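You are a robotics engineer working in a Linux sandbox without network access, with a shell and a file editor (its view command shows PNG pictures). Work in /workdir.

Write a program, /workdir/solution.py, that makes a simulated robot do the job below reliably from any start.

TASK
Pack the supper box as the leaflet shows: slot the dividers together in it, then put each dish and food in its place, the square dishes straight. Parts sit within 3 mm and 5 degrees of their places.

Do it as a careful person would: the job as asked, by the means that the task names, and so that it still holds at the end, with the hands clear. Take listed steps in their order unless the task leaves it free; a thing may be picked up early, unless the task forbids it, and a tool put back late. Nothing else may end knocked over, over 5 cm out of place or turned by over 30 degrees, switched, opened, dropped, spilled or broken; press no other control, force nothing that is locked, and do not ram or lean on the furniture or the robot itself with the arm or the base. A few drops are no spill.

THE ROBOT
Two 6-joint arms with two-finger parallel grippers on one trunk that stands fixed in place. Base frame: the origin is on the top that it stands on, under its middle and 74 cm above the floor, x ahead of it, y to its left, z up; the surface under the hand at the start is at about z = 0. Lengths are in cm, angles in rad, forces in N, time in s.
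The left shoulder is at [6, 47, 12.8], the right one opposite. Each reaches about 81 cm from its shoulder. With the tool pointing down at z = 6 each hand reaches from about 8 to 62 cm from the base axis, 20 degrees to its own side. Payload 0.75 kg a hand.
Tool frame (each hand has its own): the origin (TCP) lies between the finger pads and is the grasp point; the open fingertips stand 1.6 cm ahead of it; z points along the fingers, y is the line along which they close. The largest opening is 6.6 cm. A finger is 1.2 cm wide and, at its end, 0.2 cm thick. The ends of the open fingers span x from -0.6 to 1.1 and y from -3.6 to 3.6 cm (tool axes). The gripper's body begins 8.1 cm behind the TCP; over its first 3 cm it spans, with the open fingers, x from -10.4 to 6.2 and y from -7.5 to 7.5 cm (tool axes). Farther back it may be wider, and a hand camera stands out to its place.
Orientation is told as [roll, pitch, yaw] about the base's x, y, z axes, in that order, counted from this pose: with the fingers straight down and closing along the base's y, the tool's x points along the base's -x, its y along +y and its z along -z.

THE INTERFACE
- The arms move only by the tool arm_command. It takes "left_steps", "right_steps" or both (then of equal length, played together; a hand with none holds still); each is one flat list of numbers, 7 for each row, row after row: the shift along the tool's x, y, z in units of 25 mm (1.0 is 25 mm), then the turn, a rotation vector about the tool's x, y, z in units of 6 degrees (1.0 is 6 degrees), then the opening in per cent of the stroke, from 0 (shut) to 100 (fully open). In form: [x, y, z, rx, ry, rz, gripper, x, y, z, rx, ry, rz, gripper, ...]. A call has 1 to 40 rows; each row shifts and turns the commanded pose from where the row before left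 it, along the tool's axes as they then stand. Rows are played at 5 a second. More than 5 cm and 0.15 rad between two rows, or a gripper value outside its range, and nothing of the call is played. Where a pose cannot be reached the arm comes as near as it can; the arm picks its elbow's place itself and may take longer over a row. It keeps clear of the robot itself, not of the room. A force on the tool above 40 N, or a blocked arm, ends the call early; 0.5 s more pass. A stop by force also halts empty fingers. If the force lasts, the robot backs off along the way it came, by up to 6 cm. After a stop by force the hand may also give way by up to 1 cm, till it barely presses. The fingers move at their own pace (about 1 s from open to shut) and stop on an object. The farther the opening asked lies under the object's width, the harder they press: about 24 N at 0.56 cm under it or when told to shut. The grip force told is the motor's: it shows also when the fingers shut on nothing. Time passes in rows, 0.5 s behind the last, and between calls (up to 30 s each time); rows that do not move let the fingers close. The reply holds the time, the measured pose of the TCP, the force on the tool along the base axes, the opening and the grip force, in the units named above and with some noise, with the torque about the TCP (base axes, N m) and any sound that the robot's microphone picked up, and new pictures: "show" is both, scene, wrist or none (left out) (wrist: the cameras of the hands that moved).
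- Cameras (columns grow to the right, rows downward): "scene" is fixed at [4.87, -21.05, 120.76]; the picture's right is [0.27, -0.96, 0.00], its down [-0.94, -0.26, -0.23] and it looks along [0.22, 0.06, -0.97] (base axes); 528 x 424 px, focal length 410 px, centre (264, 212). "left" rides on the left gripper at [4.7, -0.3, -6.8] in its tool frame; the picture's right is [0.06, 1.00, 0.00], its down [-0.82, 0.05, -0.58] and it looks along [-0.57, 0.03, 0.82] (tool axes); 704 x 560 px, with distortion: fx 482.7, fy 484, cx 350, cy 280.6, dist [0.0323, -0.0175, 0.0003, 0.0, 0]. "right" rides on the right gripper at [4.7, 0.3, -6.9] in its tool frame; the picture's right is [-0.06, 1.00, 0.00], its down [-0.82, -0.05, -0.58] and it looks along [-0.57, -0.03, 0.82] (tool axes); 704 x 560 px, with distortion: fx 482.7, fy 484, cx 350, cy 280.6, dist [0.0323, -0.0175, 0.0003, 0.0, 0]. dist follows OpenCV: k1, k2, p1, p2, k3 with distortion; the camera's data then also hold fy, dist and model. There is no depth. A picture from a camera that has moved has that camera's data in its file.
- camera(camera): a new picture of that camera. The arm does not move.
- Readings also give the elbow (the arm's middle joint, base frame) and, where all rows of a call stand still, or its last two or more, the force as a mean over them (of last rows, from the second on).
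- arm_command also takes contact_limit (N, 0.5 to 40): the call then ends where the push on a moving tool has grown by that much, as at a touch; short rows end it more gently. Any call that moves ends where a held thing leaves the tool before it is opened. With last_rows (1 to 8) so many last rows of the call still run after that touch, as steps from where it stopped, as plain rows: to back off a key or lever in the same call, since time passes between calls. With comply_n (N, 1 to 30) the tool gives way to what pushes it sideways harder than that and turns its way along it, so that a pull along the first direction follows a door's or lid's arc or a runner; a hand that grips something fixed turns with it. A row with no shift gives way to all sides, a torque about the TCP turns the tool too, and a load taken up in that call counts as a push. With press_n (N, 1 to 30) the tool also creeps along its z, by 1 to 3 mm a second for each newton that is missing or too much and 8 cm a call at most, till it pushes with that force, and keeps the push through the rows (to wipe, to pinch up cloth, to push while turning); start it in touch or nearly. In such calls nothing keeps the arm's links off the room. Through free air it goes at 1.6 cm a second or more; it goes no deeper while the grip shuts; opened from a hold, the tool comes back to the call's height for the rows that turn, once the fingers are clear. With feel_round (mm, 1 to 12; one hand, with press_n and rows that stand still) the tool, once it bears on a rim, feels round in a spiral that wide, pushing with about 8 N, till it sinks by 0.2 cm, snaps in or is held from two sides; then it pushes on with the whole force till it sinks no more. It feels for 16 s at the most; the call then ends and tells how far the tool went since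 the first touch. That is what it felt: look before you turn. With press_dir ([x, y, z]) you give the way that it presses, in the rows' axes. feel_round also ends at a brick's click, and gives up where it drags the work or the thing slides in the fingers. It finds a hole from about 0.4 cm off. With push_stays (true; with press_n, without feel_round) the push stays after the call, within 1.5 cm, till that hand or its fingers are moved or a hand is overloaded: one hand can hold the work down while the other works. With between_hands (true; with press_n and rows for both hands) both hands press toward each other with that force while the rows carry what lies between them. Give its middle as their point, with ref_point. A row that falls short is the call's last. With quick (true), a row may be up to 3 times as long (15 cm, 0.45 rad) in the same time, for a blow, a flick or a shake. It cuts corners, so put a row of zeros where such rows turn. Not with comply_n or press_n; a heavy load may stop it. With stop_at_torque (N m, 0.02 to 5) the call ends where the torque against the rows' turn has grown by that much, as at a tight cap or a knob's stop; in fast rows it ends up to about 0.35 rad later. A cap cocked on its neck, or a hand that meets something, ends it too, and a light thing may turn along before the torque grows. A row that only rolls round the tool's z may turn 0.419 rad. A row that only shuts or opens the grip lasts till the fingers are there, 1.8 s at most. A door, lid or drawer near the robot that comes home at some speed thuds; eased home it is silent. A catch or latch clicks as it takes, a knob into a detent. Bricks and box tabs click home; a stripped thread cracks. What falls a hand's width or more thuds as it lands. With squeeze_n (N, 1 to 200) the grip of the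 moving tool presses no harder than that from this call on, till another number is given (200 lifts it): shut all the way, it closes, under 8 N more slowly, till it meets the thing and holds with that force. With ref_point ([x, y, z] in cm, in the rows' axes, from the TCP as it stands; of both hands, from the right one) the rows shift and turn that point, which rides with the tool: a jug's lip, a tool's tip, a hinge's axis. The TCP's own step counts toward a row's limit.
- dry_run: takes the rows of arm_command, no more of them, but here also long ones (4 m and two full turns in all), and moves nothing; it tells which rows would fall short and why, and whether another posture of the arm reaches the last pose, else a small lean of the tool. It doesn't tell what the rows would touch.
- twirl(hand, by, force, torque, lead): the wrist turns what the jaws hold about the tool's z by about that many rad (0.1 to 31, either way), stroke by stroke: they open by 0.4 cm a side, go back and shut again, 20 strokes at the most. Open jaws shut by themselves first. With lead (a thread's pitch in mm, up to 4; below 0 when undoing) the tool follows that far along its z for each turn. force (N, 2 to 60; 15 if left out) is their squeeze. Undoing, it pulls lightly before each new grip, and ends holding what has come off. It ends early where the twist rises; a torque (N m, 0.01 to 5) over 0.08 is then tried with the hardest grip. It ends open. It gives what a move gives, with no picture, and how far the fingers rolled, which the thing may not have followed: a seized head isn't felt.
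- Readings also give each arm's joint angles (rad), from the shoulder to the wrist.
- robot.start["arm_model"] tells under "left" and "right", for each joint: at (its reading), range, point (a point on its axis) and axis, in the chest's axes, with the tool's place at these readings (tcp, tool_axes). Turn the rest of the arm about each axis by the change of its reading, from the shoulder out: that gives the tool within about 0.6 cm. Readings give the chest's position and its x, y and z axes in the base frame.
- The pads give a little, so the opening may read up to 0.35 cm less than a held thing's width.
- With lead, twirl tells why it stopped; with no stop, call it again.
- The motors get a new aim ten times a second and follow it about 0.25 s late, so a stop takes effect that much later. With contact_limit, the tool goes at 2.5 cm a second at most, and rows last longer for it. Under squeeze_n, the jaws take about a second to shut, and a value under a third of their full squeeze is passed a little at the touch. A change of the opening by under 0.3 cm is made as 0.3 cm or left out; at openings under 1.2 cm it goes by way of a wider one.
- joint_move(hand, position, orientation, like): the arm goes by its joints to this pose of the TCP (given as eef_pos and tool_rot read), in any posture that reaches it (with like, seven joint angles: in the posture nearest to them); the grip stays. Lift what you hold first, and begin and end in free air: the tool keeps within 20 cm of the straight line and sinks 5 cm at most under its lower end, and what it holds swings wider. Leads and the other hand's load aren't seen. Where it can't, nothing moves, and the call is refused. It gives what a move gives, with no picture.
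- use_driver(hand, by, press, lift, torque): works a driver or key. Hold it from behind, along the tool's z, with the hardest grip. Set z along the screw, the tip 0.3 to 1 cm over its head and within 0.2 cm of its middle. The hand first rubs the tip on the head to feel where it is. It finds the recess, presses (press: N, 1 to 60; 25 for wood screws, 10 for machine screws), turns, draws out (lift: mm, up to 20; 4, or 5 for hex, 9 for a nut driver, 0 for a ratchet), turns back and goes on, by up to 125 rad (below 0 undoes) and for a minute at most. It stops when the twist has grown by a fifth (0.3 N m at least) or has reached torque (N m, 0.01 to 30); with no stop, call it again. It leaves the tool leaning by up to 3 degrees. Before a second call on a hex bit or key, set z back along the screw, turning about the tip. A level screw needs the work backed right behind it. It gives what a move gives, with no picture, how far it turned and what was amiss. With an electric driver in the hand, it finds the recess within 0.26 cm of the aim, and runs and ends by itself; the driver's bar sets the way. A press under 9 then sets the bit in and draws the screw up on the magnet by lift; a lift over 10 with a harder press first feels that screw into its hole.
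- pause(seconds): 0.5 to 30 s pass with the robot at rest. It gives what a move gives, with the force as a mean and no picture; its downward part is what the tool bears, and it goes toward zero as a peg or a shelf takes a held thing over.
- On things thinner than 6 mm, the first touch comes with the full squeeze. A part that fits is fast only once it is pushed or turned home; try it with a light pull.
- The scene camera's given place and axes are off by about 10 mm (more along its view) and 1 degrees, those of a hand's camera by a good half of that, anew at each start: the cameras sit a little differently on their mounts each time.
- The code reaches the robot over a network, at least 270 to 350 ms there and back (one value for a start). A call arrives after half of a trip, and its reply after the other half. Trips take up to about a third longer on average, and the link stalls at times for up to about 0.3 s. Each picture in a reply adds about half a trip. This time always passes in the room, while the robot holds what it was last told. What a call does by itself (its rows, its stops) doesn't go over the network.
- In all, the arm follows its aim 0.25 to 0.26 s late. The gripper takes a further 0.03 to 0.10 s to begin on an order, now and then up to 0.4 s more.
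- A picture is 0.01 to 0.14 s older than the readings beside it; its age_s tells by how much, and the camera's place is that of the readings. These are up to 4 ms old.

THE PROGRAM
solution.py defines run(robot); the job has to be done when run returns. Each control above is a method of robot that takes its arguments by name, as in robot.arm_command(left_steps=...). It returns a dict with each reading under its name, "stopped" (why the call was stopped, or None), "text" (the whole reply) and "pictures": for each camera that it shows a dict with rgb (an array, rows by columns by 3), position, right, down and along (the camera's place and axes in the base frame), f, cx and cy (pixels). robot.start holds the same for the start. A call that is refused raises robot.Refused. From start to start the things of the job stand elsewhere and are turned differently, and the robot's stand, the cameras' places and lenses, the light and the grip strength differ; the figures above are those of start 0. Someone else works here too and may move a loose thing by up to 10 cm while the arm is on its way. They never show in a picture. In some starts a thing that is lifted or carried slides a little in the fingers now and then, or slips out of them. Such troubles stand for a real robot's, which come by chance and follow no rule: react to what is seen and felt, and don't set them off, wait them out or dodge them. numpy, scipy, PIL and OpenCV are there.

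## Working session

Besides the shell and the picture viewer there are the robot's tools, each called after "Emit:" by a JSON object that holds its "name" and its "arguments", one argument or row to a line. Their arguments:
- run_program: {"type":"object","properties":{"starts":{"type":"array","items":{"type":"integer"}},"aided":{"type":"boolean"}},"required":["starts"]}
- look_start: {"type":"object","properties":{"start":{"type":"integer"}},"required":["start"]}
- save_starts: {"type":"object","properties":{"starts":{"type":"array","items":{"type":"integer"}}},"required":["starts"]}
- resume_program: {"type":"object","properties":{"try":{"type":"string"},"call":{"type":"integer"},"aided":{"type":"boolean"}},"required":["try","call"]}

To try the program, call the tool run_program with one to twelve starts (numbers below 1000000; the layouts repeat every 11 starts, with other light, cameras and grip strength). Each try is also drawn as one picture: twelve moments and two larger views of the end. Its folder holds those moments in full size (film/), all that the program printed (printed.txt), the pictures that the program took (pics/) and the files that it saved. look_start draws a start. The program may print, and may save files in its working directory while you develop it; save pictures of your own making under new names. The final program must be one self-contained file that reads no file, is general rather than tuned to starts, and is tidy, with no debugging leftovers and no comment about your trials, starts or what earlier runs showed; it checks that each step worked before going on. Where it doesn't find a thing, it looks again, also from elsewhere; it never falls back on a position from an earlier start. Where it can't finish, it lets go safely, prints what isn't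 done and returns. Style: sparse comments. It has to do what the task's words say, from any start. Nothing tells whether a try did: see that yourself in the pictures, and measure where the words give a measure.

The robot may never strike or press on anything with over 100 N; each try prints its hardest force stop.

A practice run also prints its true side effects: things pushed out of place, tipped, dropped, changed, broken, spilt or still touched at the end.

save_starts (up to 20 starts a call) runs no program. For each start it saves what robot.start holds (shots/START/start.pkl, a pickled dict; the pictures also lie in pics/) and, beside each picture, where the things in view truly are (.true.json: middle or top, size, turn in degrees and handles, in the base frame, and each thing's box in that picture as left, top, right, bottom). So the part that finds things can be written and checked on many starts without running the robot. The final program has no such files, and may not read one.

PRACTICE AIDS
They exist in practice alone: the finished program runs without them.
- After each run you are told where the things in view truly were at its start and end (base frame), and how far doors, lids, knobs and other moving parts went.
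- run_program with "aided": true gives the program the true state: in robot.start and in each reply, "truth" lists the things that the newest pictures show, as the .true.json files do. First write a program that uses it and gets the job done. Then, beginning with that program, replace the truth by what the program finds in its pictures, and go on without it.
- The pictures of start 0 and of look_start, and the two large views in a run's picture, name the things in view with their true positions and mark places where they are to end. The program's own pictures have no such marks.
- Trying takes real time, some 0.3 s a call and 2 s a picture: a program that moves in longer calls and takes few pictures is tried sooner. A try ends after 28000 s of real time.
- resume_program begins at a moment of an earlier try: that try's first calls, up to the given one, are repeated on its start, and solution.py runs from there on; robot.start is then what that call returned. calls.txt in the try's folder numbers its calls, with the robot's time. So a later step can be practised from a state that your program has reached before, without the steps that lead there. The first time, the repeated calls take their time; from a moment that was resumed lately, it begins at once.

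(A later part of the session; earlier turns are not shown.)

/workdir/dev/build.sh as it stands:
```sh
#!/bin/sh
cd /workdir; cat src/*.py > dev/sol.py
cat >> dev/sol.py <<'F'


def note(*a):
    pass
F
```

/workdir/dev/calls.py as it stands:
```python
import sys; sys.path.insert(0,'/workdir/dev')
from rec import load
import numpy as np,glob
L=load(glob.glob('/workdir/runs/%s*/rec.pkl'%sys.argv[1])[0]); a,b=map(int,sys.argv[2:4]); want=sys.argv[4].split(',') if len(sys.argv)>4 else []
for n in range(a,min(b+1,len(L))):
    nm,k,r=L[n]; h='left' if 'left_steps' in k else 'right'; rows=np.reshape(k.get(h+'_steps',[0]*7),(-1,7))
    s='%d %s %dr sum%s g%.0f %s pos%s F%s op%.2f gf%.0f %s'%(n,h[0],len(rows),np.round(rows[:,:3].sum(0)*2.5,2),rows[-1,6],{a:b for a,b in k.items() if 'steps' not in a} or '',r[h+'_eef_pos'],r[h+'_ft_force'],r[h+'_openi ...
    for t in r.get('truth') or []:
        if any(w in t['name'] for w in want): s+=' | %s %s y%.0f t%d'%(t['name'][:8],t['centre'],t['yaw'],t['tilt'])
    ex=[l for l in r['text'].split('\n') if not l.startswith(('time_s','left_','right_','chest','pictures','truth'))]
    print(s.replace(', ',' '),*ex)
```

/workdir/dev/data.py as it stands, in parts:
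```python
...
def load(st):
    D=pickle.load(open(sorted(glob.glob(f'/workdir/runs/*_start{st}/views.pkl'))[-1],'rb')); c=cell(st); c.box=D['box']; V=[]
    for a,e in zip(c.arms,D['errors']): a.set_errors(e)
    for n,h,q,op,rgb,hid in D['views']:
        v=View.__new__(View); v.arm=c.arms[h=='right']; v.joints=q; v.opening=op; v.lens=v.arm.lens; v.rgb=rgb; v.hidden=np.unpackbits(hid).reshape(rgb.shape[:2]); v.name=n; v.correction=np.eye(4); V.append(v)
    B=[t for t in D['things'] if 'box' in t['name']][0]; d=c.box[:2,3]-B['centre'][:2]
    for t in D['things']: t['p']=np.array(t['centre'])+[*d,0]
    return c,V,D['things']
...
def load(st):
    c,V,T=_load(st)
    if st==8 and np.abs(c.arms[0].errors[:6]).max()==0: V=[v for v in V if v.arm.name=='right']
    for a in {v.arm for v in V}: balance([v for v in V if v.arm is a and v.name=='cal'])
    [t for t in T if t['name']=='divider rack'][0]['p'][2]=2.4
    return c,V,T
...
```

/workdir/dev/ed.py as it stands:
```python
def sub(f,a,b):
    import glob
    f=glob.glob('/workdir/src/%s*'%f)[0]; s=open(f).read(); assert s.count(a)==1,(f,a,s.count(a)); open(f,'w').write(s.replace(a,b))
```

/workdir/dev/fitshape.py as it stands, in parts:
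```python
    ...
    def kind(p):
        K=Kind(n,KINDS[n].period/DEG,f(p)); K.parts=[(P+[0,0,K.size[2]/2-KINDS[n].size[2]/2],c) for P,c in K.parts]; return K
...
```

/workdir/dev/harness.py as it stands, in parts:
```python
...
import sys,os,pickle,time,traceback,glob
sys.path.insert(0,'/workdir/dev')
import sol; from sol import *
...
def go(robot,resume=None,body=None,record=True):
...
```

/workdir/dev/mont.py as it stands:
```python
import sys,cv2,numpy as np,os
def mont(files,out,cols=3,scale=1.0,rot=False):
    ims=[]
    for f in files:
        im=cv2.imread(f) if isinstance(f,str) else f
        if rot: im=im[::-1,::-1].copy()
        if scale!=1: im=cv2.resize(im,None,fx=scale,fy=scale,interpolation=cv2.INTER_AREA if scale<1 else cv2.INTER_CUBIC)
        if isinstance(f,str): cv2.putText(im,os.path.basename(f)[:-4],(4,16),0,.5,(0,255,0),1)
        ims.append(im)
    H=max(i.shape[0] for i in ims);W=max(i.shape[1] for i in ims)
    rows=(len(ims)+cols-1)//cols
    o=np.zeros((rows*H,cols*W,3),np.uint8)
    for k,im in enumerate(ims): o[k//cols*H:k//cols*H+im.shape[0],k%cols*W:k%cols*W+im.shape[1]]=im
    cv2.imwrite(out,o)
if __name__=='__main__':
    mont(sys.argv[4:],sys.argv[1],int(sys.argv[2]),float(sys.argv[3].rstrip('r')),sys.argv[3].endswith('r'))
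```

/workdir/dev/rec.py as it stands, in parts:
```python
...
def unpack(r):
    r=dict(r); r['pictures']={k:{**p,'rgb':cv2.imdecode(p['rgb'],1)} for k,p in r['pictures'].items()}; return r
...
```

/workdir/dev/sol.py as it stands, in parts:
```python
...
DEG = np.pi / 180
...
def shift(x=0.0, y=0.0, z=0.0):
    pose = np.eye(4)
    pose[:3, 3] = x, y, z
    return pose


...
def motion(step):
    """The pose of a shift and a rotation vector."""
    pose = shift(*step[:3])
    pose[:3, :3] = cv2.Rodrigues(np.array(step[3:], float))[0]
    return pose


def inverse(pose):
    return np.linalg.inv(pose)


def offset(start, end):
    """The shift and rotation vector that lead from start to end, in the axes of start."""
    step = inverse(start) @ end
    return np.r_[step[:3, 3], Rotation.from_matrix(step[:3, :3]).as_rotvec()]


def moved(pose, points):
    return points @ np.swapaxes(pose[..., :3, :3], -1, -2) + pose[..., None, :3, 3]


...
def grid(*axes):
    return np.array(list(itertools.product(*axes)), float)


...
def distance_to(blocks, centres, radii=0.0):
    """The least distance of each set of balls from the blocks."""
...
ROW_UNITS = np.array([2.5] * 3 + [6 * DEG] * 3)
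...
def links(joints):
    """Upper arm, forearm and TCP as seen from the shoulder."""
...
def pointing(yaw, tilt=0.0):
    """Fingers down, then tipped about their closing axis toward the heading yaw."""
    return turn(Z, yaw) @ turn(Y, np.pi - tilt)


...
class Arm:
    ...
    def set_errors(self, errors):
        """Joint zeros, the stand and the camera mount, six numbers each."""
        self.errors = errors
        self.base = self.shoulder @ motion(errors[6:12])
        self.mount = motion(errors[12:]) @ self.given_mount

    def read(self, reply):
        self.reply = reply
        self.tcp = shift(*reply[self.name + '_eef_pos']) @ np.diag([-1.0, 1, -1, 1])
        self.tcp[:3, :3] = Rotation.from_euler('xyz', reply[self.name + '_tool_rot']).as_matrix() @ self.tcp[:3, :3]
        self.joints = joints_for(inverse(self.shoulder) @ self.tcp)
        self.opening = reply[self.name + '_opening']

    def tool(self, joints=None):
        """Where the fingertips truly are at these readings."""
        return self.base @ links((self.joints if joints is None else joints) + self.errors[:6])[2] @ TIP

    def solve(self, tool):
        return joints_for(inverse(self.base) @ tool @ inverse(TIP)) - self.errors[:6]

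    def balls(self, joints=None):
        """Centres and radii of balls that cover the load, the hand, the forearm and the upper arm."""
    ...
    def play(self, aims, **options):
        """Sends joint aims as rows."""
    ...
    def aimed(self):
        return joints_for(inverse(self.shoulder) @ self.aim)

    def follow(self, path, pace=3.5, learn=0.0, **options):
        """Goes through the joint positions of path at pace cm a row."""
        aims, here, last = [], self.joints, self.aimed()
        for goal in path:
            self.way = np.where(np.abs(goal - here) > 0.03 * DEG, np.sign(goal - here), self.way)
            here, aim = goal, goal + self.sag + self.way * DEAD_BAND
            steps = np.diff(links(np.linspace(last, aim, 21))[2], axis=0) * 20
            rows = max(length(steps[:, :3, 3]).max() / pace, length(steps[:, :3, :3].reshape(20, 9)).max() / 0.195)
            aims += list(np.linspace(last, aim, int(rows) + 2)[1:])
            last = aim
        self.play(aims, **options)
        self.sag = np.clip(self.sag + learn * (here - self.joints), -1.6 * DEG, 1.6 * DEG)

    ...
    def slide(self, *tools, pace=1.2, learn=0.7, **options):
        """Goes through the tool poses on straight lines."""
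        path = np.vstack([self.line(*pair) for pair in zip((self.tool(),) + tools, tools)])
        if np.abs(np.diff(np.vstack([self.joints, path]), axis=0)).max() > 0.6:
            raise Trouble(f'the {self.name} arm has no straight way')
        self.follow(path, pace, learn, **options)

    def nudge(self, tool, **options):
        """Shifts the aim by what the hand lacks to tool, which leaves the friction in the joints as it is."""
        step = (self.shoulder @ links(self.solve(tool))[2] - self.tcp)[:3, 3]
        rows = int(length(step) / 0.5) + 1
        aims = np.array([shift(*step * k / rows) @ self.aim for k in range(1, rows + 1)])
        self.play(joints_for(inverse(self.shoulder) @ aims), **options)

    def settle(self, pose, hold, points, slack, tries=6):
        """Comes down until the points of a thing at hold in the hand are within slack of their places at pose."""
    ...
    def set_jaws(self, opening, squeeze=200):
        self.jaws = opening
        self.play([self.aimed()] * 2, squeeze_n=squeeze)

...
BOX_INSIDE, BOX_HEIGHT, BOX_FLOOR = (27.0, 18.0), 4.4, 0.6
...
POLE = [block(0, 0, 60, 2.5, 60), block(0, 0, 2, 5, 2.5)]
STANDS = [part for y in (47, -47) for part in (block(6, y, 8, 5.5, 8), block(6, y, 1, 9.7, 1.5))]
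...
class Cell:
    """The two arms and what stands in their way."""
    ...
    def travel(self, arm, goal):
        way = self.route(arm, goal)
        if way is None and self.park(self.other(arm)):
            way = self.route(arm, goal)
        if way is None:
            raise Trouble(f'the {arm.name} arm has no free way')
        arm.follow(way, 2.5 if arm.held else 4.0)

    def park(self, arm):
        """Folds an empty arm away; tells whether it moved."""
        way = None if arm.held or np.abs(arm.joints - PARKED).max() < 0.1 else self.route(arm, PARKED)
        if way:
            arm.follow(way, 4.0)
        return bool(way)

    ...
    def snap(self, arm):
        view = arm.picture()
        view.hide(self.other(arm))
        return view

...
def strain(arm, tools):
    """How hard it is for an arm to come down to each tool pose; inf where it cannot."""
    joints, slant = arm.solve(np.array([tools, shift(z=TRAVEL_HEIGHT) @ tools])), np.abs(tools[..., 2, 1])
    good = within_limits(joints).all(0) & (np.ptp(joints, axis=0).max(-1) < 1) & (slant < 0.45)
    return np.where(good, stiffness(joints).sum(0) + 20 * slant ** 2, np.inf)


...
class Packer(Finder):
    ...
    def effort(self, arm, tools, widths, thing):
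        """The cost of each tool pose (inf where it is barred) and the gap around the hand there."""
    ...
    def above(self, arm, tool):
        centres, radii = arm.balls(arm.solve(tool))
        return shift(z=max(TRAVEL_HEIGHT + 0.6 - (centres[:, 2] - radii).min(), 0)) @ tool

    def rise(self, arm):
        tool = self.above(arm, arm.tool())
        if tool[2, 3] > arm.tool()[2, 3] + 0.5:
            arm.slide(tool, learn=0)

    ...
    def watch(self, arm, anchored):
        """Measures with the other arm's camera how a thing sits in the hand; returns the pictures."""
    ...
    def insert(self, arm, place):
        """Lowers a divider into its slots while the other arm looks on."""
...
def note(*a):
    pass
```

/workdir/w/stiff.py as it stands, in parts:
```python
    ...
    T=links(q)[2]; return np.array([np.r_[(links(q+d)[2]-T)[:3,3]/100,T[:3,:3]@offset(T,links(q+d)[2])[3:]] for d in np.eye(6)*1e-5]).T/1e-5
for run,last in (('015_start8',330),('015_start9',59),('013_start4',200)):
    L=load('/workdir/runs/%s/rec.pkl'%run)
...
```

```bash
cd /workdir && export OMP_NUM_THREADS=1 && cat > w/t2.py <<'E'
import sys; sys.path.insert(0,'/workdir/dev')
from sol import *; from rec import *
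np.set_printoptions(precision=2,suppress=True,linewidth=200)
import pickle
for run in ('015_start9','015_start8'):
  L=load('/workdir/runs/%s/rec.pkl'%run)
  class R: start=unpack(L[0][2])
  c=Cell(R); S=pickle.load(open('/workdir/runs/%s/ck/98.pkl'%run,'rb'))
  for a,d in zip(c.arms,S['arms']): a.set_errors(d['errors'])
  for n,(nm,k,r) in enumerate(L[1:],1):
    for a in c.arms:
        if a.name+'_steps' not in k: continue
        aims=[]
        for row in np.reshape(k[a.name+'_steps'],(-1,7)): a.aim=a.aim@motion(row[:6]*ROW_UNITS); aims.append(a.aimed())
        a.read(r)
        if 'out of reach' in r['text']:
            print(run,n,[l for l in r['text'].split('\n') if 'out of' in l][0][60:]); 
            for q in aims[-5:]:
                C,Rr=a.balls(q); d=[distance_to(STANDS,C[None,i:i+1],Rr[i])[0] for i in range(len(Rr)-6)]; i=np.argmin(d); print('   ',q,'stand %.1f ball %d'%(d[i],i-56),C[i], 'pole %.1f'%distance_to(POLE,C,Rr))
            print('    got',a.joints); a.aim=a.tcp
            break
    else: continue
    if run.endswith('9') or n>450: break
E
python3 w/t2.py; python3 - <<'E'
exec(open('/workdir/dev/ed.py').read())
sub('20',"-1.6 * DEG, 1.6 * DEG","-3 * DEG, 3 * DEG")
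E
sh dev/build.sh
cat > solution.py <<'E'
import sys,os; sys.path.insert(0,'/workdir/dev')
import harness,sol
from sol import *
def body(p):
    arm=p.arms[0]; thing=arm.held; kind=thing.kind; note=sol.note
    places=p.box@thing.place@thing.spins; place=places[p.effort(arm,places@inverse(arm.hold),arm.width,thing)[0].argmin()]
    ends, clear = grid((-kind.size[0] / 2, kind.size[0] / 2), [0], [-1.8]), BOX_HEIGHT - BOX_FLOOR
    p.travel(arm, arm.solve(p.above(arm, place @ inverse(arm.hold))))
    arm.slide(shift(z=clear + 2) @ place @ inverse(arm.hold))
    views = p.watch(arm, True)
    arm.settle(shift(z=clear + 0.5) @ place, arm.hold, ends, [0.05, 0.09, 0.2])
    arm.nudge(shift(z=clear - 1.0) @ place @ inverse(arm.hold))
    def rep(): note('at',(moved(inverse(place)@arm.tool()@arm.hold,ends)-ends),(arm.aimed()-arm.joints)/DEG,arm.joints,arm.reply['left_ft_force'],arm.reply['left_wrist_torque'])
    rep()
    if MODE==0:
        for k in range(12):
            arm.nudge(shift(z=-.7)@arm.tool()); rep()
            if arm.reply['left_ft_force'][2]>30: break
    else:
        down=(-arm.tcp[2,:3]).tolist()
        for f in (12,22):
            arm.play([arm.aimed()]*15,press_n=f,press_dir=down); rep(); arm.play([arm.aimed()]*3); rep()
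    arm.set_jaws(2); rep(); arm.held=None; p.rise(arm); rep(); p.snap(views[-1].arm)
MODE=0
def run(robot):
    harness.go(robot,('015_start8',106),body)
E
```

```text
015_start9 60 w 16 (row 16: the arm would meet the robot's body; short by 0.2 cm and 0.087 rad)
    [ 1.11 -0.19  2.43 -0.29  1.64  1.18] stand 3.8 ball -7 [14.43 50.84 12.28] pole 40.2
    [ 1.18 -0.2   2.45 -0.32  1.65  1.14] stand 3.8 ball -7 [14.52 50.64 12.51] pole 40.2
    [ 1.26 -0.2   2.47 -0.34  1.67  1.09] stand 3.9 ball -6 [14.47 51.02 13.98] pole 40.2
    [ 1.34 -0.21  2.49 -0.37  1.68  1.05] stand 4.0 ball -5 [14.4  51.52 15.43] pole 40.2
    [ 1.42 -0.21  2.52 -0.4   1.69  1.  ] stand 3.8 ball 9 [ 7.67 57.47 16.98] pole 40.1
    got [ 1.14 -0.17  2.44 -0.31  1.64  1.19]
015_start8 280 ow 24 (row 24: the arm would meet the robot's body; short by 0.5 cm and 0.017 rad)
    [ 2.23  0.27  1.26 -0.91  1.7  -1.9 ] stand 23.0 ball 16 [ -4.9  -32.72  40.46] pole 4.2
    [ 2.23  0.39  1.15 -1.04  1.73 -1.9 ] stand 23.0 ball 16 [ -6.81 -30.21  38.62] pole 2.6
    [ 2.23  0.5   1.04 -1.17  1.77 -1.9 ] stand 23.1 ball 16 [ -8.59 -27.9   36.42] pole 2.1
    [ 2.23  0.62  0.93 -1.3   1.8  -1.9 ] stand 23.2 ball 16 [-10.19 -25.8   33.89] pole 2.7
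    [ 2.23  0.74  0.83 -1.43  1.84 -1.9 ] stand 23.4 ball 16 [-11.61 -23.95  31.06] pole 3.8
    got [ 2.24  0.25  1.3  -0.89  1.69 -1.89]
015_start8 355 ow 22 (row 22: the arm would meet the robot's body; short by 1.8 cm and 0.052 rad)
    [ 2.16  0.28  1.04 -0.63  1.54  2.94] stand 23.7 ball 16 [ -3.93 -31.81  41.2 ] pole 4.3
    [ 2.16  0.38  0.92 -0.71  1.55  2.94] stand 23.7 ball 16 [ -5.45 -29.5   39.66] pole 4.8
    [ 2.16  0.49  0.8  -0.79  1.56  2.94] stand 23.8 ball 16 [ -6.86 -27.33  37.84] pole 5.8
    [ 2.16  0.59  0.68 -0.87  1.57  2.94] stand 23.9 ball 16 [ -8.17 -25.35  35.75] pole 6.9
    [ 2.16  0.7   0.56 -0.95  1.58  2.94] stand 24.0 ball 16 [ -9.34 -23.57  33.43] pole 8.0
    got [ 2.16  0.11  1.23 -0.51  1.52  2.94]
015_start8 366 ow 22 (row 22: the arm would meet the robot's body; short by 2.7 cm and 0.07 rad)
    [ 2.09  0.31  1.09 -0.62  1.48  2.91] stand 23.4 ball 16 [ -3.29 -30.49  40.49] pole 2.0
    [ 2.09  0.41  0.98 -0.7   1.48  2.91] stand 23.5 ball 16 [ -4.67 -28.03  38.78] pole 3.0
    [ 2.09  0.52  0.86 -0.78  1.48  2.91] stand 23.6 ball 16 [ -5.96 -25.75  36.77] pole 4.7
    [ 2.09  0.63  0.75 -0.85  1.49  2.91] stand 23.7 ball 16 [ -7.14 -23.68  34.5 ] pole 5.8
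    [ 2.09  0.74  0.63 -0.93  1.49  2.91] stand 23.8 ball 16 [ -8.18 -21.84  31.97] pole 6.0
    got [ 2.09  0.1   1.31 -0.48  1.47  2.91]
015_start8 409 ow 15 (row 15: the arm would meet the robot's body; short by 0.4 cm and 0.017 rad)
    [ 2.27  0.2   1.23 -0.77  1.62 -2.41] stand 23.3 ball 16 [ -4.35 -34.61  41.66] pole 6.3
    [ 2.27  0.33  1.11 -0.89  1.65 -2.41] stand 23.3 ball 16 [ -6.53 -32.01  40.01] pole 5.4
    [ 2.27  0.45  0.98 -1.02  1.68 -2.41] stand 23.4 ball 16 [ -8.56 -29.59  37.96] pole 5.6
    [ 2.27  0.57  0.85 -1.15  1.71 -2.41] stand 23.5 ball 16 [-10.41 -27.38  35.53] pole 6.3
    [ 2.27  0.7   0.73 -1.28  1.73 -2.41] stand 23.7 ball 16 [-12.05 -25.42  32.76] pole 7.3
    got [ 2.27  0.31  1.13 -0.88  1.64 -2.41]
015_start8 457 ow 17 (row 17: the arm would meet the robot's body; short by 0.6 cm and 0.017 rad)
    [ 2.21  0.21  1.29 -0.81  1.48 -2.66] stand 23.0 ball 16 [ -3.73 -33.77  41.28] pole 3.5
    [ 2.21  0.32  1.18 -0.92  1.48 -2.66] stand 23.0 ball 16 [ -5.54 -31.33  39.75] pole 3.8
    [ 2.21  0.43  1.08 -1.03  1.49 -2.66] stand 23.1 ball 16 [ -7.23 -29.03  37.89] pole 4.9
    [ 2.21  0.54  0.98 -1.15  1.49 -2.66] stand 23.2 ball 16 [ -8.8  -26.91  35.73] pole 6.2
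    [ 2.21  0.66  0.88 -1.26  1.49 -2.66] stand 23.4 ball 16 [-10.21 -25.    33.29] pole 7.7
    got [ 2.21  0.18  1.32 -0.79  1.47 -2.65]
```

Emit:
{"name": "resume_program", "arguments": {
  "try": "015_start8",
  "call": 106,
  "aided": true
}}

```text
start 8: the program ran to its end; ended at 338 s after 17 calls; force stops 0; side effects: none; picture: runs/016_start8/film.png
truly, at the start (base frame, cm): lacquer supper box middle [23.1, 7.2, 2.2], turned -7.0 degrees; long divider middle [51.1, 29.6, 2.4], turned -89.0 degrees; short divider middle [42.2, 29.5, 2.4], turned -89.0 degrees; short divider middle [46.7, 29.5, 2.4], turned -89.0 degrees; little blue bowl middle [30.1, 25.1, 1.3], turned 2.0 degrees; square white dish middle [15.8, 30.5, 0.9], turned -146.0 degrees; square green dish middle [23.6, 40.2, 0.9], turned -71.0 degrees; simmered radish round middle [45.3, -29.5, 1.6], turned 108.0 degrees; grilled salmon piece middle [49.0, -6.1, 1.2], turned -166.0 degrees; rolled omelette slice middle [20.4, -15.7, 1.2], turned -51.0 degrees; moulded rice cake middle [39.8, -17.9, 3.1], turned 25.0 degrees; lidded soy pot middle [38.7, -28.6, 3.7], turned 100.0 degrees; food board middle [32.4, -26.0, 0.6], turned -90.0 degrees; divider rack middle [46.7, 29.5, 0.8], turned -89.0 degrees; leaflet middle [66.0, 7.0, 13.3], turned -90.0 degrees
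truly, at the end (base frame, cm): lacquer supper box middle [23.1, 7.1, 2.2], turned -7.0 degrees; long divider middle [23.1, 7.1, 4.2], turned -7.0 degrees; short divider middle [42.0, 29.5, 2.4], turned -89.0 degrees; short divider middle [46.6, 29.5, 2.4], turned -89.0 degrees; little blue bowl middle [30.1, 25.1, 1.3], turned 2.0 degrees; square white dish middle [15.8, 30.5, 0.9], turned -146.0 degrees; square green dish middle [23.6, 40.2, 0.9], turned -71.0 degrees; simmered radish round middle [45.3, -29.5, 1.6], turned 108.0 degrees; rolled omelette slice middle [20.4, -15.7, 1.2], turned -51.0 degrees; moulded rice cake middle [39.8, -17.9, 3.1], turned 25.0 degrees; leaflet middle [66.0, 7.0, 13.3], turned -90.0 degrees; divider rack middle [46.5, 29.5, 0.8], turned -89.0 degrees; food board middle [32.4, -26.0, 0.6], turned -90.0 degrees
```

```bash
cd /workdir; cut -c1-250 runs/016_start8/log.txt; python3 dev/calls.py 016_start8 8 30 long | sed 's/left joints.*//' | cut -c1-220
```

```text
112 t321 r22 anchor 0.91 151 [0.05 0.03 0.02] [ 0.09 -0.07 -0.05]
112 t321 r22 anchor 0.94 220 [0.08 0.03 0.06] [-0.12 -0.1 0.02]
112 t321 r22 watch long divider 0.99 <23.36 7.24 8.26 y-7.0 t1.2> [-0.1 0.11 -0.21] [1.11 0.37 0.05] TRUE d[-0.05 0.01 -0.06] y0.4 t0
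113 t322 r23 settle left 0 [0.23 0.02 0.1 ]
114 t324 r25 settle left 1 [0.06 0.04 0.03]
115 t326 r26 at [[ 0.06 0.09 3.08] [ 0.06 -0.02 3.18]] [-0.19 0.65 0.66 -0.14 -0.57 -0.54] [-1.29 0.27 1.77 0.32 1.01 1.82] -0.90 1.10 8.40 0.15 -0.18 0.10
116 t327 r28 at [[-0. 0.08 2.75] [-0. -0.1 2.99]] [-0.02 1.3 0.56 -0.26 -0.73 -0.5 ] [-1.29 0.27 1.78 0.32 1. 1.81] -1.80 4.90 14.50 0.29 -0.21 0.15
117 t328 r30 at [[-0.03 0.04 2.11] [-0.03 -0.12 2.35]] [ 0.04 1.37 0.59 -0.24 -0.84 -0.48] [-1.29 0.28 1.79 0.33 0.98 1.8 ] -3.30 6.50 15.10 0.27 -0.20 0.08
118 t329 r32 at [[-0.05 0.07 1.58] [-0.05 -0.08 1.82]] [ 0.07 1.55 0.69 -0.21 -1.23 -0.54] [-1.29 0.29 1.8 0.33 0.96 1.8 ] -5.00 9.20 20.30 0.37 -0.01 0.11
119 t331 r33 at [[ 0.02 0.04 1.39] [ 0.02 -0.12 1.76]] [ 0.09 2.25 0.81 -0.28 -1.68 -0.64] [-1.29 0.29 1.8 0.34 0.95 1.79] -7.30 13.30 26.80 0.41 -0.06 0.17
120 t332 r35 at [[ 0.11 0. 1.09] [ 0.1 -0.13 1.57]] [ 0.06 2.84 0.84 -0.32 -1.96 -0.7 ] [-1.29 0.29 1.81 0.34 0.94 1.78] -9.10 19.70 34.00 0.46 -0.04 0.16
121 t334 r37 at [[ 0.05 -0.03 1.13] [ 0.04 -0.18 1.56]] [ 0.08 2.88 0.84 -0.15 -1.92 -0.8 ] [-1.29 0.29 1.81 0.34 0.94 1.78] 1.10 0.10 -0.30 0.02 -0.04 -0.01
122 t336 r39 at [[ 0.01 -0.01 4.38] [ 0. -0.06 4.9 ]] [ 0.01 -1.11 -0.3 -0.52 -0.11 0.41] [-1.3 0.24 1.76 0.32 1.03 1.81] -0.50 -0.10 -3.20 -0.09 -0.06 -0.02
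8 l 4r sum[-0.32  0.05 -0.06] g0  pos[22.9 7.44 8.54] F[0.7 -0.1 1.0] op0.49 gf33  | long div [23.1 7.1 6.8] y-7 t1 
9 l 3r sum[-0.46  0.06  1.4 ] g0  pos[22.89 7.45 7.39] F[-0.9 1.1 8.4] op0.49 gf33  | long div [23.1 7.1 5.6] y-7 t1 
10 l 2r sum[-0.19  0.    0.67] g0  pos[22.81 7.44 7.13] F[-1.8 4.9 14.5] op0.49 gf33  | long div [23.1 7.1 5.4] y-7 t2 
11 l 2r sum[-0.19  0.    0.67] g0  pos[22.78 7.42 6.49] F[-3.3 6.5 15.1] op0.49 gf33  | long div [23.0 7.1 4.8] y-7 t4 
12 l 2r sum[-0.19  0.    0.67] g0  pos[22.77 7.45 5.96] F[-5.0 9.2 20.3] op0.49 gf33  | long div [23.1 7.1 4.3] y-7 t6 
13 l 2r sum[-0.19  0.    0.67] g0  pos[22.82 7.43 5.83] F[-7.3 13.3 26.8] op0.49 gf33  | long div [23.1 7.1 4.3] y-7 t6 
14 l 2r sum[-0.19  0.    0.67] g0  pos[22.89 7.42 5.58] F[-9.1 19.7 34.0] op0.49 gf33  | long div [23.1 7.1 4.2] y-7 t6 
15 l 2r sum[0. 0. 0.] g30 {'squeeze_n': 200} pos[22.83 7.39 5.6] F[1.1 0.1 -0.3] op1.98 gf0  | long div [23.1 7.1 4.2] y-7 t6 
16 l 6r sum[ 2.08  0.59 -6.43] g30  pos[22.77 7.44 8.89] F[-0.5 -0.1 -3.2] op1.98 gf0  | long div [23.1 7.1 4.2] y-7 t6 
17 r 1r sum[0. 0. 0.] g100 {'show': 'wrist'} pos[40.66 1.29 20.27] F[-1.6 0.8 -1.0] op6.60 gf0  | long div [23.1 7.1 4.2] y-7 t6 right joints allow a turn about the tool's z of: [0.175, -5.934]
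```

```bash
cd /workdir && export OMP_NUM_THREADS=1 && cat > w/stiff.py <<'E'
import sys,re; sys.path.insert(0,'/workdir/dev')
from sol import *
np.set_printoptions(precision=2,suppress=True,linewidth=200)
def jac(q):
    T=links(q)[2]; return np.array([np.r_[(links(q+d)[2]-T)[:3,3]/100,T[:3,:3]@offset(T,links(q+d)[2])[3:]] for d in np.eye(6)*1e-5]).T/1e-5
D=[];T=[]
for l in open(sys.argv[1]):
    if ' at ' in l:
        v=np.array(re.findall(r'-?\d+\.\d*',l.split(' at ')[1]),float); D.append(v[6:12]); T.append(jac(v[12:18]).T@v[18:24]*-1); print(D[-1],T[-1])
D,T=np.array(D)[:int(sys.argv[2])]*DEG,np.array(T)[:int(sys.argv[2])]
print(np.array([np.polyfit(D[:,j],T[:,j],1)[0] for j in range(6)]))
E
python3 w/stiff.py runs/016_start8/log.txt 6; sed -i 's/^MODE=0/MODE=1/' solution.py
```

```text
[-0.19  0.65  0.66 -0.14 -0.57 -0.54] [ 0.07  3.42  1.91 -0.42 -0.27  0.05]
[-0.02  1.3   0.56 -0.26 -0.73 -0.5 ] [-0.27  5.66  2.25 -0.68 -1.11  0.05]
[ 0.04  1.37  0.59 -0.24 -0.84 -0.48] [ 0.12  5.78  1.72 -0.51 -1.41 -0.01]
[ 0.07  1.55  0.69 -0.21 -1.23 -0.54] [ 0.31  7.58  1.92 -0.36 -2.04 -0.  ]
[ 0.09  2.25  0.81 -0.28 -1.68 -0.64] [ 0.45 10.08  2.24 -0.42 -2.81  0.04]
[ 0.06  2.84  0.84 -0.32 -1.96 -0.7 ] [ 0.09 12.54  1.88 -0.56 -4.05  0.02]
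[ 0.08  2.88  0.84 -0.15 -1.92 -0.8 ] [-0.44 -0.12 -0.02 -0.2  -0.02 -0.02]
[ 0.01 -1.11 -0.3  -0.52 -0.11  0.41] [ 0.24 -1.27 -0.86  0.2   0.05  0.  ]
[ 61.32 244.37   9.5   50.23 135.08  -1.39]
```

Emit:
{"name": "resume_program", "arguments": {
  "try": "015_start8",
  "call": 106,
  "aided": true
}}

```text
start 8: the program ran to its end; ended at 342 s after 16 calls; force stops 0; side effects: none; picture: runs/017_start8/film.png
truly, at the start (base frame, cm): lacquer supper box middle [23.1, 7.2, 2.2], turned -7.0 degrees; long divider middle [51.1, 29.6, 2.4], turned -89.0 degrees; short divider middle [42.2, 29.5, 2.4], turned -89.0 degrees; short divider middle [46.7, 29.5, 2.4], turned -89.0 degrees; little blue bowl middle [30.1, 25.1, 1.3], turned 2.0 degrees; square white dish middle [15.8, 30.5, 0.9], turned -146.0 degrees; square green dish middle [23.6, 40.2, 0.9], turned -71.0 degrees; simmered radish round middle [45.3, -29.5, 1.6], turned 108.0 degrees; grilled salmon piece middle [49.0, -6.1, 1.2], turned -166.0 degrees; rolled omelette slice middle [20.4, -15.7, 1.2], turned -51.0 degrees; moulded rice cake middle [39.8, -17.9, 3.1], turned 25.0 degrees; lidded soy pot middle [38.7, -28.6, 3.7], turned 100.0 degrees; food board middle [32.4, -26.0, 0.6], turned -90.0 degrees; divider rack middle [46.7, 29.5, 0.8], turned -89.0 degrees; leaflet middle [66.0, 7.0, 13.3], turned -90.0 degrees
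truly, at the end (base frame, cm): lacquer supper box middle [23.1, 7.1, 2.2], turned -7.0 degrees; long divider middle [23.1, 7.1, 4.1], turned -7.0 degrees; short divider middle [42.0, 29.5, 2.4], turned -89.0 degrees; short divider middle [46.6, 29.5, 2.4], turned -89.0 degrees; little blue bowl middle [30.1, 25.1, 1.3], turned 2.0 degrees; square white dish middle [15.8, 30.5, 0.9], turned -146.0 degrees; square green dish middle [23.6, 40.2, 0.9], turned -71.0 degrees; simmered radish round middle [45.3, -29.5, 1.6], turned 108.0 degrees; rolled omelette slice middle [20.4, -15.7, 1.2], turned -51.0 degrees; moulded rice cake middle [39.8, -17.9, 3.1], turned 25.0 degrees; leaflet middle [66.0, 7.0, 13.3], turned -90.0 degrees; divider rack middle [46.5, 29.5, 0.8], turned -89.0 degrees; food board middle [32.4, -26.0, 0.6], turned -90.0 degrees
```

```bash
cd /workdir && cut -c1-250 runs/017_start8/log.txt | tail -8; python3 dev/calls.py 017_start8 8 30 long | sed 's/left joints.*//' | cut -c1-420; python3 - <<'E'
import sys; sys.path.insert(0,'/workdir/dev')
from rec import *
L=load('/workdir/runs/017_start8/rec.pkl'); print(L[12][2]['text'][:1500]); print([t for t in L[-1][2]['truth'] if 'long' in t['name']])
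im=unpack(L[-1][2])['pictures']['right']['rgb'][...,::-1]; cv2.imwrite('/workdir/w/a.png',cv2.resize((255*(im/255.)**.7).astype(np.uint8),None,fx=1.6,fy=1.6,interpolation=cv2.INTER_CUBIC))
E
```

```text
114 t324 r27 settle left 1 [0.05 0.08 0.02]
115 t326 r29 at [[ 0.05 0.05 3.04] [ 0.05 -0.02 3.18]] [-0.11 0.54 0.91 -0.23 -0.92 -0.41] [-1.29 0.27 1.77 0.32 1.01 1.82] -1.40 2.70 9.30 0.21 -0.14 0.07
116 t330 r34 at [[ 0.05 0.04 2.79] [ 0.05 -0.09 3.01]] [-0.04 0.47 0.53 -0.46 -0.28 -0.21] [-1.29 0.27 1.77 0.32 1. 1.81] -2.10 5.80 12.50 0.24 -0.22 0.07
117 t331 r36 at [[ 0.05 0.04 2.74] [ 0.05 -0.09 2.96]] [-0.04 0.42 0.49 -0.48 -0.19 -0.17] [-1.29 0.27 1.78 0.32 1. 1.81] -2.20 3.30 13.80 0.23 -0.16 0.07
118 t335 r42 at [[-0.03 0.01 1.45] [-0.04 -0.09 1.72]] [ 0.07 -0.53 -0.84 -1.05 2.15 0.97] [-1.29 0.29 1.8 0.33 0.96 1.79] -6.10 12.10 24.00 0.40 0.00 0.10
119 t336 r44 at [[-0.03 0.01 1.4 ] [-0.03 -0.08 1.72]] [ 0.12 -0.53 -0.9 -1.21 2.22 1.12] [-1.29 0.29 1.8 0.33 0.96 1.79] -5.50 11.40 23.80 0.36 0.02 0.13
120 t339 r46 at [[-0.09 -0.01 1.42] [-0.09 -0.1 1.66]] [ 0.12 -0.57 -0.86 -1. 2.18 1. ] [-1.29 0.29 1.8 0.33 0.96 1.79] -0.60 0.60 0.10 0.04 -0.01 -0.02
121 t340 r47 at [[-0.14 0.04 2.14] [-0.14 0.03 2.41]] [-0.11 -3.02 -2.32 -1.06 3.61 1.55] [-1.29 0.28 1.79 0.33 0.98 1.79] -0.20 0.00 -2.20 -0.06 -0.05 -0.03
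8 l 4r sum[-0.28  0.04 -0.04] g0  pos[22.91 7.48 8.59] F[0.4 -1.4 0.7] op0.49 gf33  | long div [23.1 7.1 6.8] y-7 t1 
9 l 4r sum[-0.46  0.07  1.45] g0  pos[22.89 7.44 7.38] F[-1.4 2.7 9.3] op0.49 gf33  | long div [23.1 7.1 5.6] y-7 t1 
10 l 15r sum[0. 0. 0.] g0 {'press_n': 12 'press_dir': [-0.2840351667272088 0.004794049340208785 0.9588018779462055]} pos[22.87 7.42 7.17] F[-2.1 5.8 12.5] op0.49 gf34  | long div [23.1 7.1 5.4] y-7 t1 
11 l 3r sum[0. 0. 0.] g0  pos[22.87 7.42 7.12] F[-2.2 3.3 13.8] op0.49 gf33  | long div [23.1 7.1 5.4] y-7 t2 
12 l 15r sum[0. 0. 0.] g0 {'press_n': 22 'press_dir': [-0.2840351667272088 0.004794049340208785 0.9588018779462055]} pos[22.79 7.44 5.85] F[-6.1 12.1 24.0] op0.49 gf33  | long div [23.1 7.1 4.2] y-7 t6 
13 l 3r sum[0. 0. 0.] g0  pos[22.79 7.44 5.83] F[-5.5 11.4 23.8] op0.49 gf33  | long div [23.1 7.1 4.2] y-7 t6 
14 l 2r sum[0. 0. 0.] g30 {'squeeze_n': 200} pos[22.74 7.43 5.81] F[-0.6 0.6 0.1] op1.98 gf0  | long div [23.1 7.1 4.1] y-7 t6 
15 l 4r sum[ 0.97  0.5  -3.12] g30  pos[22.69 7.52 6.54] F[-0.2 0.0 -2.2] op1.98 gf0  | long div [23.1 7.1 4.1] y-7 t6 
16 r 1r sum[0. 0. 0.] g100 {'show': 'wrist'} pos[40.68 1.3 20.3] F[-1.8 -0.8 0.7] op6.60 gf0  | long div [23.1 7.1 4.1] y-7 t6 right joints allow a turn about the tool's z of: [0.175, -5.934]
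time_s: 334.9
left_eef_pos: [22.79, 7.44, 5.85]
left_tool_rot: [0.002, 0.293, 3.021]
left_ft_force: [-6.1, 12.1, 24.0]
left_mean force: [-4.81, 9.28, 19.81]
left_wrist_torque: [0.4, 0.0, 0.1]
left_opening: 0.49
left_grip_force: 33.3
left_joint angles: [1.293, 0.291, 0.0, 1.798, -0.332, 0.962, -1.791]
left_elbow: [9.9, 33.18, 39.78]
right_eef_pos: [40.68, 1.29, 20.33]
right_tool_rot: [-0.925, 0.351, -2.222]
right_ft_force: [-1.6, -1.2, -0.3]
right_mean force: [-2.22, -1.66, -0.37]
right_wrist_torque: [0.01, -0.04, -0.01]
right_opening: 6.6
right_grip_force: 0.0
right_joint angles: [0.667, 0.937, 0.0, 0.438, 0.979, 1.681, 2.875]
right_elbow: [27.8, -29.93, 25.79]
left joints allow a turn about the tool's z of: [1.222, -4.712]
chest position: [-0.0, 0.0, 12.78]
chest axes: [[1.0, 0.0, 0.0002], [0.0, 1.0, 0.0001], [-0.0002, -0.0001, 1.0]]
[{'name': 'long divider', 'centre': [23.1, 7.1, 4.1], 'size': [26.8, 0.6, 3.6], 'yaw': -7.0, 'tilt': 6, 'foot_top_z': [0.9, 7.4]}]
```

View /workdir/w/a.png

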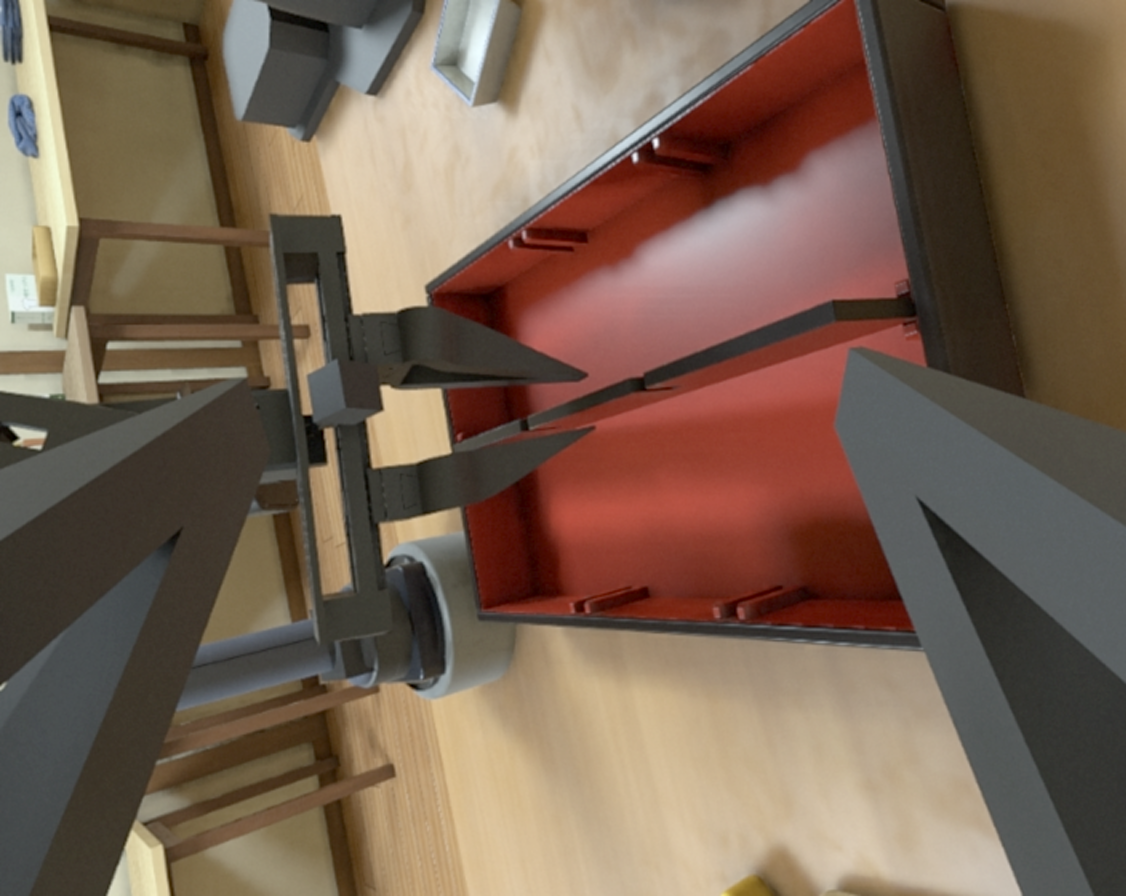

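```bash
cd /workdir && python3 - <<'E'
s=open('solution.py').read()
s=s.replace("    else:\n        down","""    elif MODE==2:
        for f in (6,9,12,15,18,21,21,24,24):
            push(arm,f); rep()
        push(arm,0); rep(); arm.set_jaws(2); arm.held=None; p.rise(arm); p.snap(views[-1].arm)
        t=[t for t in views[-1].arm.reply['truth'] if 'long' in t['name']][0]; note('truth',t)
        for s in (11,-11):
            arm.jaws=0
            tools=p.box@shift(s,0,4.2)@np.array([pointing(y,0) for y in(np.pi/2,-np.pi/2)]); tool=tools[strain(arm,tools).argmin()]
            p.park(p.arms[1]); p.travel(arm,arm.solve(shift(z=5)@tool)); top=t['foot_top_z'][1] if s>0 else 4.5
            arm.settle(shift(z=top-4.2+.5)@tool,np.eye(4),np.zeros((1,3)),.15); arm.nudge(shift(z=top-4.2-.5)@tool); rep()
            for f in (4,7,10,13,16,16,16):
                push(arm,f); rep()
            push(arm,0); p.rise(arm)
    else:
        down""")
s=s.replace("MODE=1","""MODE=2
K=np.array([200,240,200,100,120,40])
def push(arm,f):
    q=arm.joints; drop=np.array([(links(q+d)[2]-links(q)[2])[2,3] for d in np.eye(6)*1e-5])/1e-3
    aim=q+arm.sag-f*drop/K
    arm.play(np.linspace(arm.aimed(),aim,4)[1:])
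""")
open('solution.py','w').write(s)
E
```

```text
(no output)
```

Emit:
{"name": "resume_program", "arguments": {
  "try": "015_start8",
  "call": 106,
  "aided": true
}}

```text
start 8: the program ran to its end; ended at 393 s after 50 calls; force stops 0; side effects: none; picture: runs/018_start8/film.png
truly, at the start (base frame, cm): lacquer supper box middle [23.1, 7.2, 2.2], turned -7.0 degrees; long divider middle [51.1, 29.6, 2.4], turned -89.0 degrees; short divider middle [42.2, 29.5, 2.4], turned -89.0 degrees; short divider middle [46.7, 29.5, 2.4], turned -89.0 degrees; little blue bowl middle [30.1, 25.1, 1.3], turned 2.0 degrees; square white dish middle [15.8, 30.5, 0.9], turned -146.0 degrees; square green dish middle [23.6, 40.2, 0.9], turned -71.0 degrees; simmered radish round middle [45.3, -29.5, 1.6], turned 108.0 degrees; grilled salmon piece middle [49.0, -6.1, 1.2], turned -166.0 degrees; rolled omelette slice middle [20.4, -15.7, 1.2], turned -51.0 degrees; moulded rice cake middle [39.8, -17.9, 3.1], turned 25.0 degrees; lidded soy pot middle [38.7, -28.6, 3.7], turned 100.0 degrees; food board middle [32.4, -26.0, 0.6], turned -90.0 degrees; divider rack middle [46.7, 29.5, 0.8], turned -89.0 degrees; leaflet middle [66.0, 7.0, 13.3], turned -90.0 degrees
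truly, at the end (base frame, cm): lacquer supper box middle [23.0, 7.2, 2.2], turned -7.0 degrees; long divider middle [23.1, 7.2, 2.4], turned -7.0 degrees; short divider middle [42.0, 29.5, 2.4], turned -89.0 degrees; short divider middle [46.6, 29.5, 2.4], turned -89.0 degrees; little blue bowl middle [30.1, 25.1, 1.3], turned 2.0 degrees; square white dish middle [15.8, 30.5, 0.9], turned -146.0 degrees; square green dish middle [23.6, 40.2, 0.9], turned -71.0 degrees; simmered radish round middle [45.3, -29.5, 1.6], turned 108.0 degrees; grilled salmon piece middle [49.0, -6.1, 1.2], turned -166.0 degrees; rolled omelette slice middle [20.4, -15.7, 1.2], turned -51.0 degrees; moulded rice cake middle [39.8, -17.9, 3.1], turned 25.0 degrees; lidded soy pot middle [38.7, -28.6, 3.7], turned 100.0 degrees; food board middle [32.4, -26.0, 0.6], turned -90.0 degrees; divider rack middle [46.5, 29.5, 0.8], turned -89.0 degrees; rice vinegar bottle middle [68.9, -45.0, 10.0], turned -99.0 degrees; pickled shallots jar middle [67.7, -55.0, 4.5], turned -86.0 degrees
```

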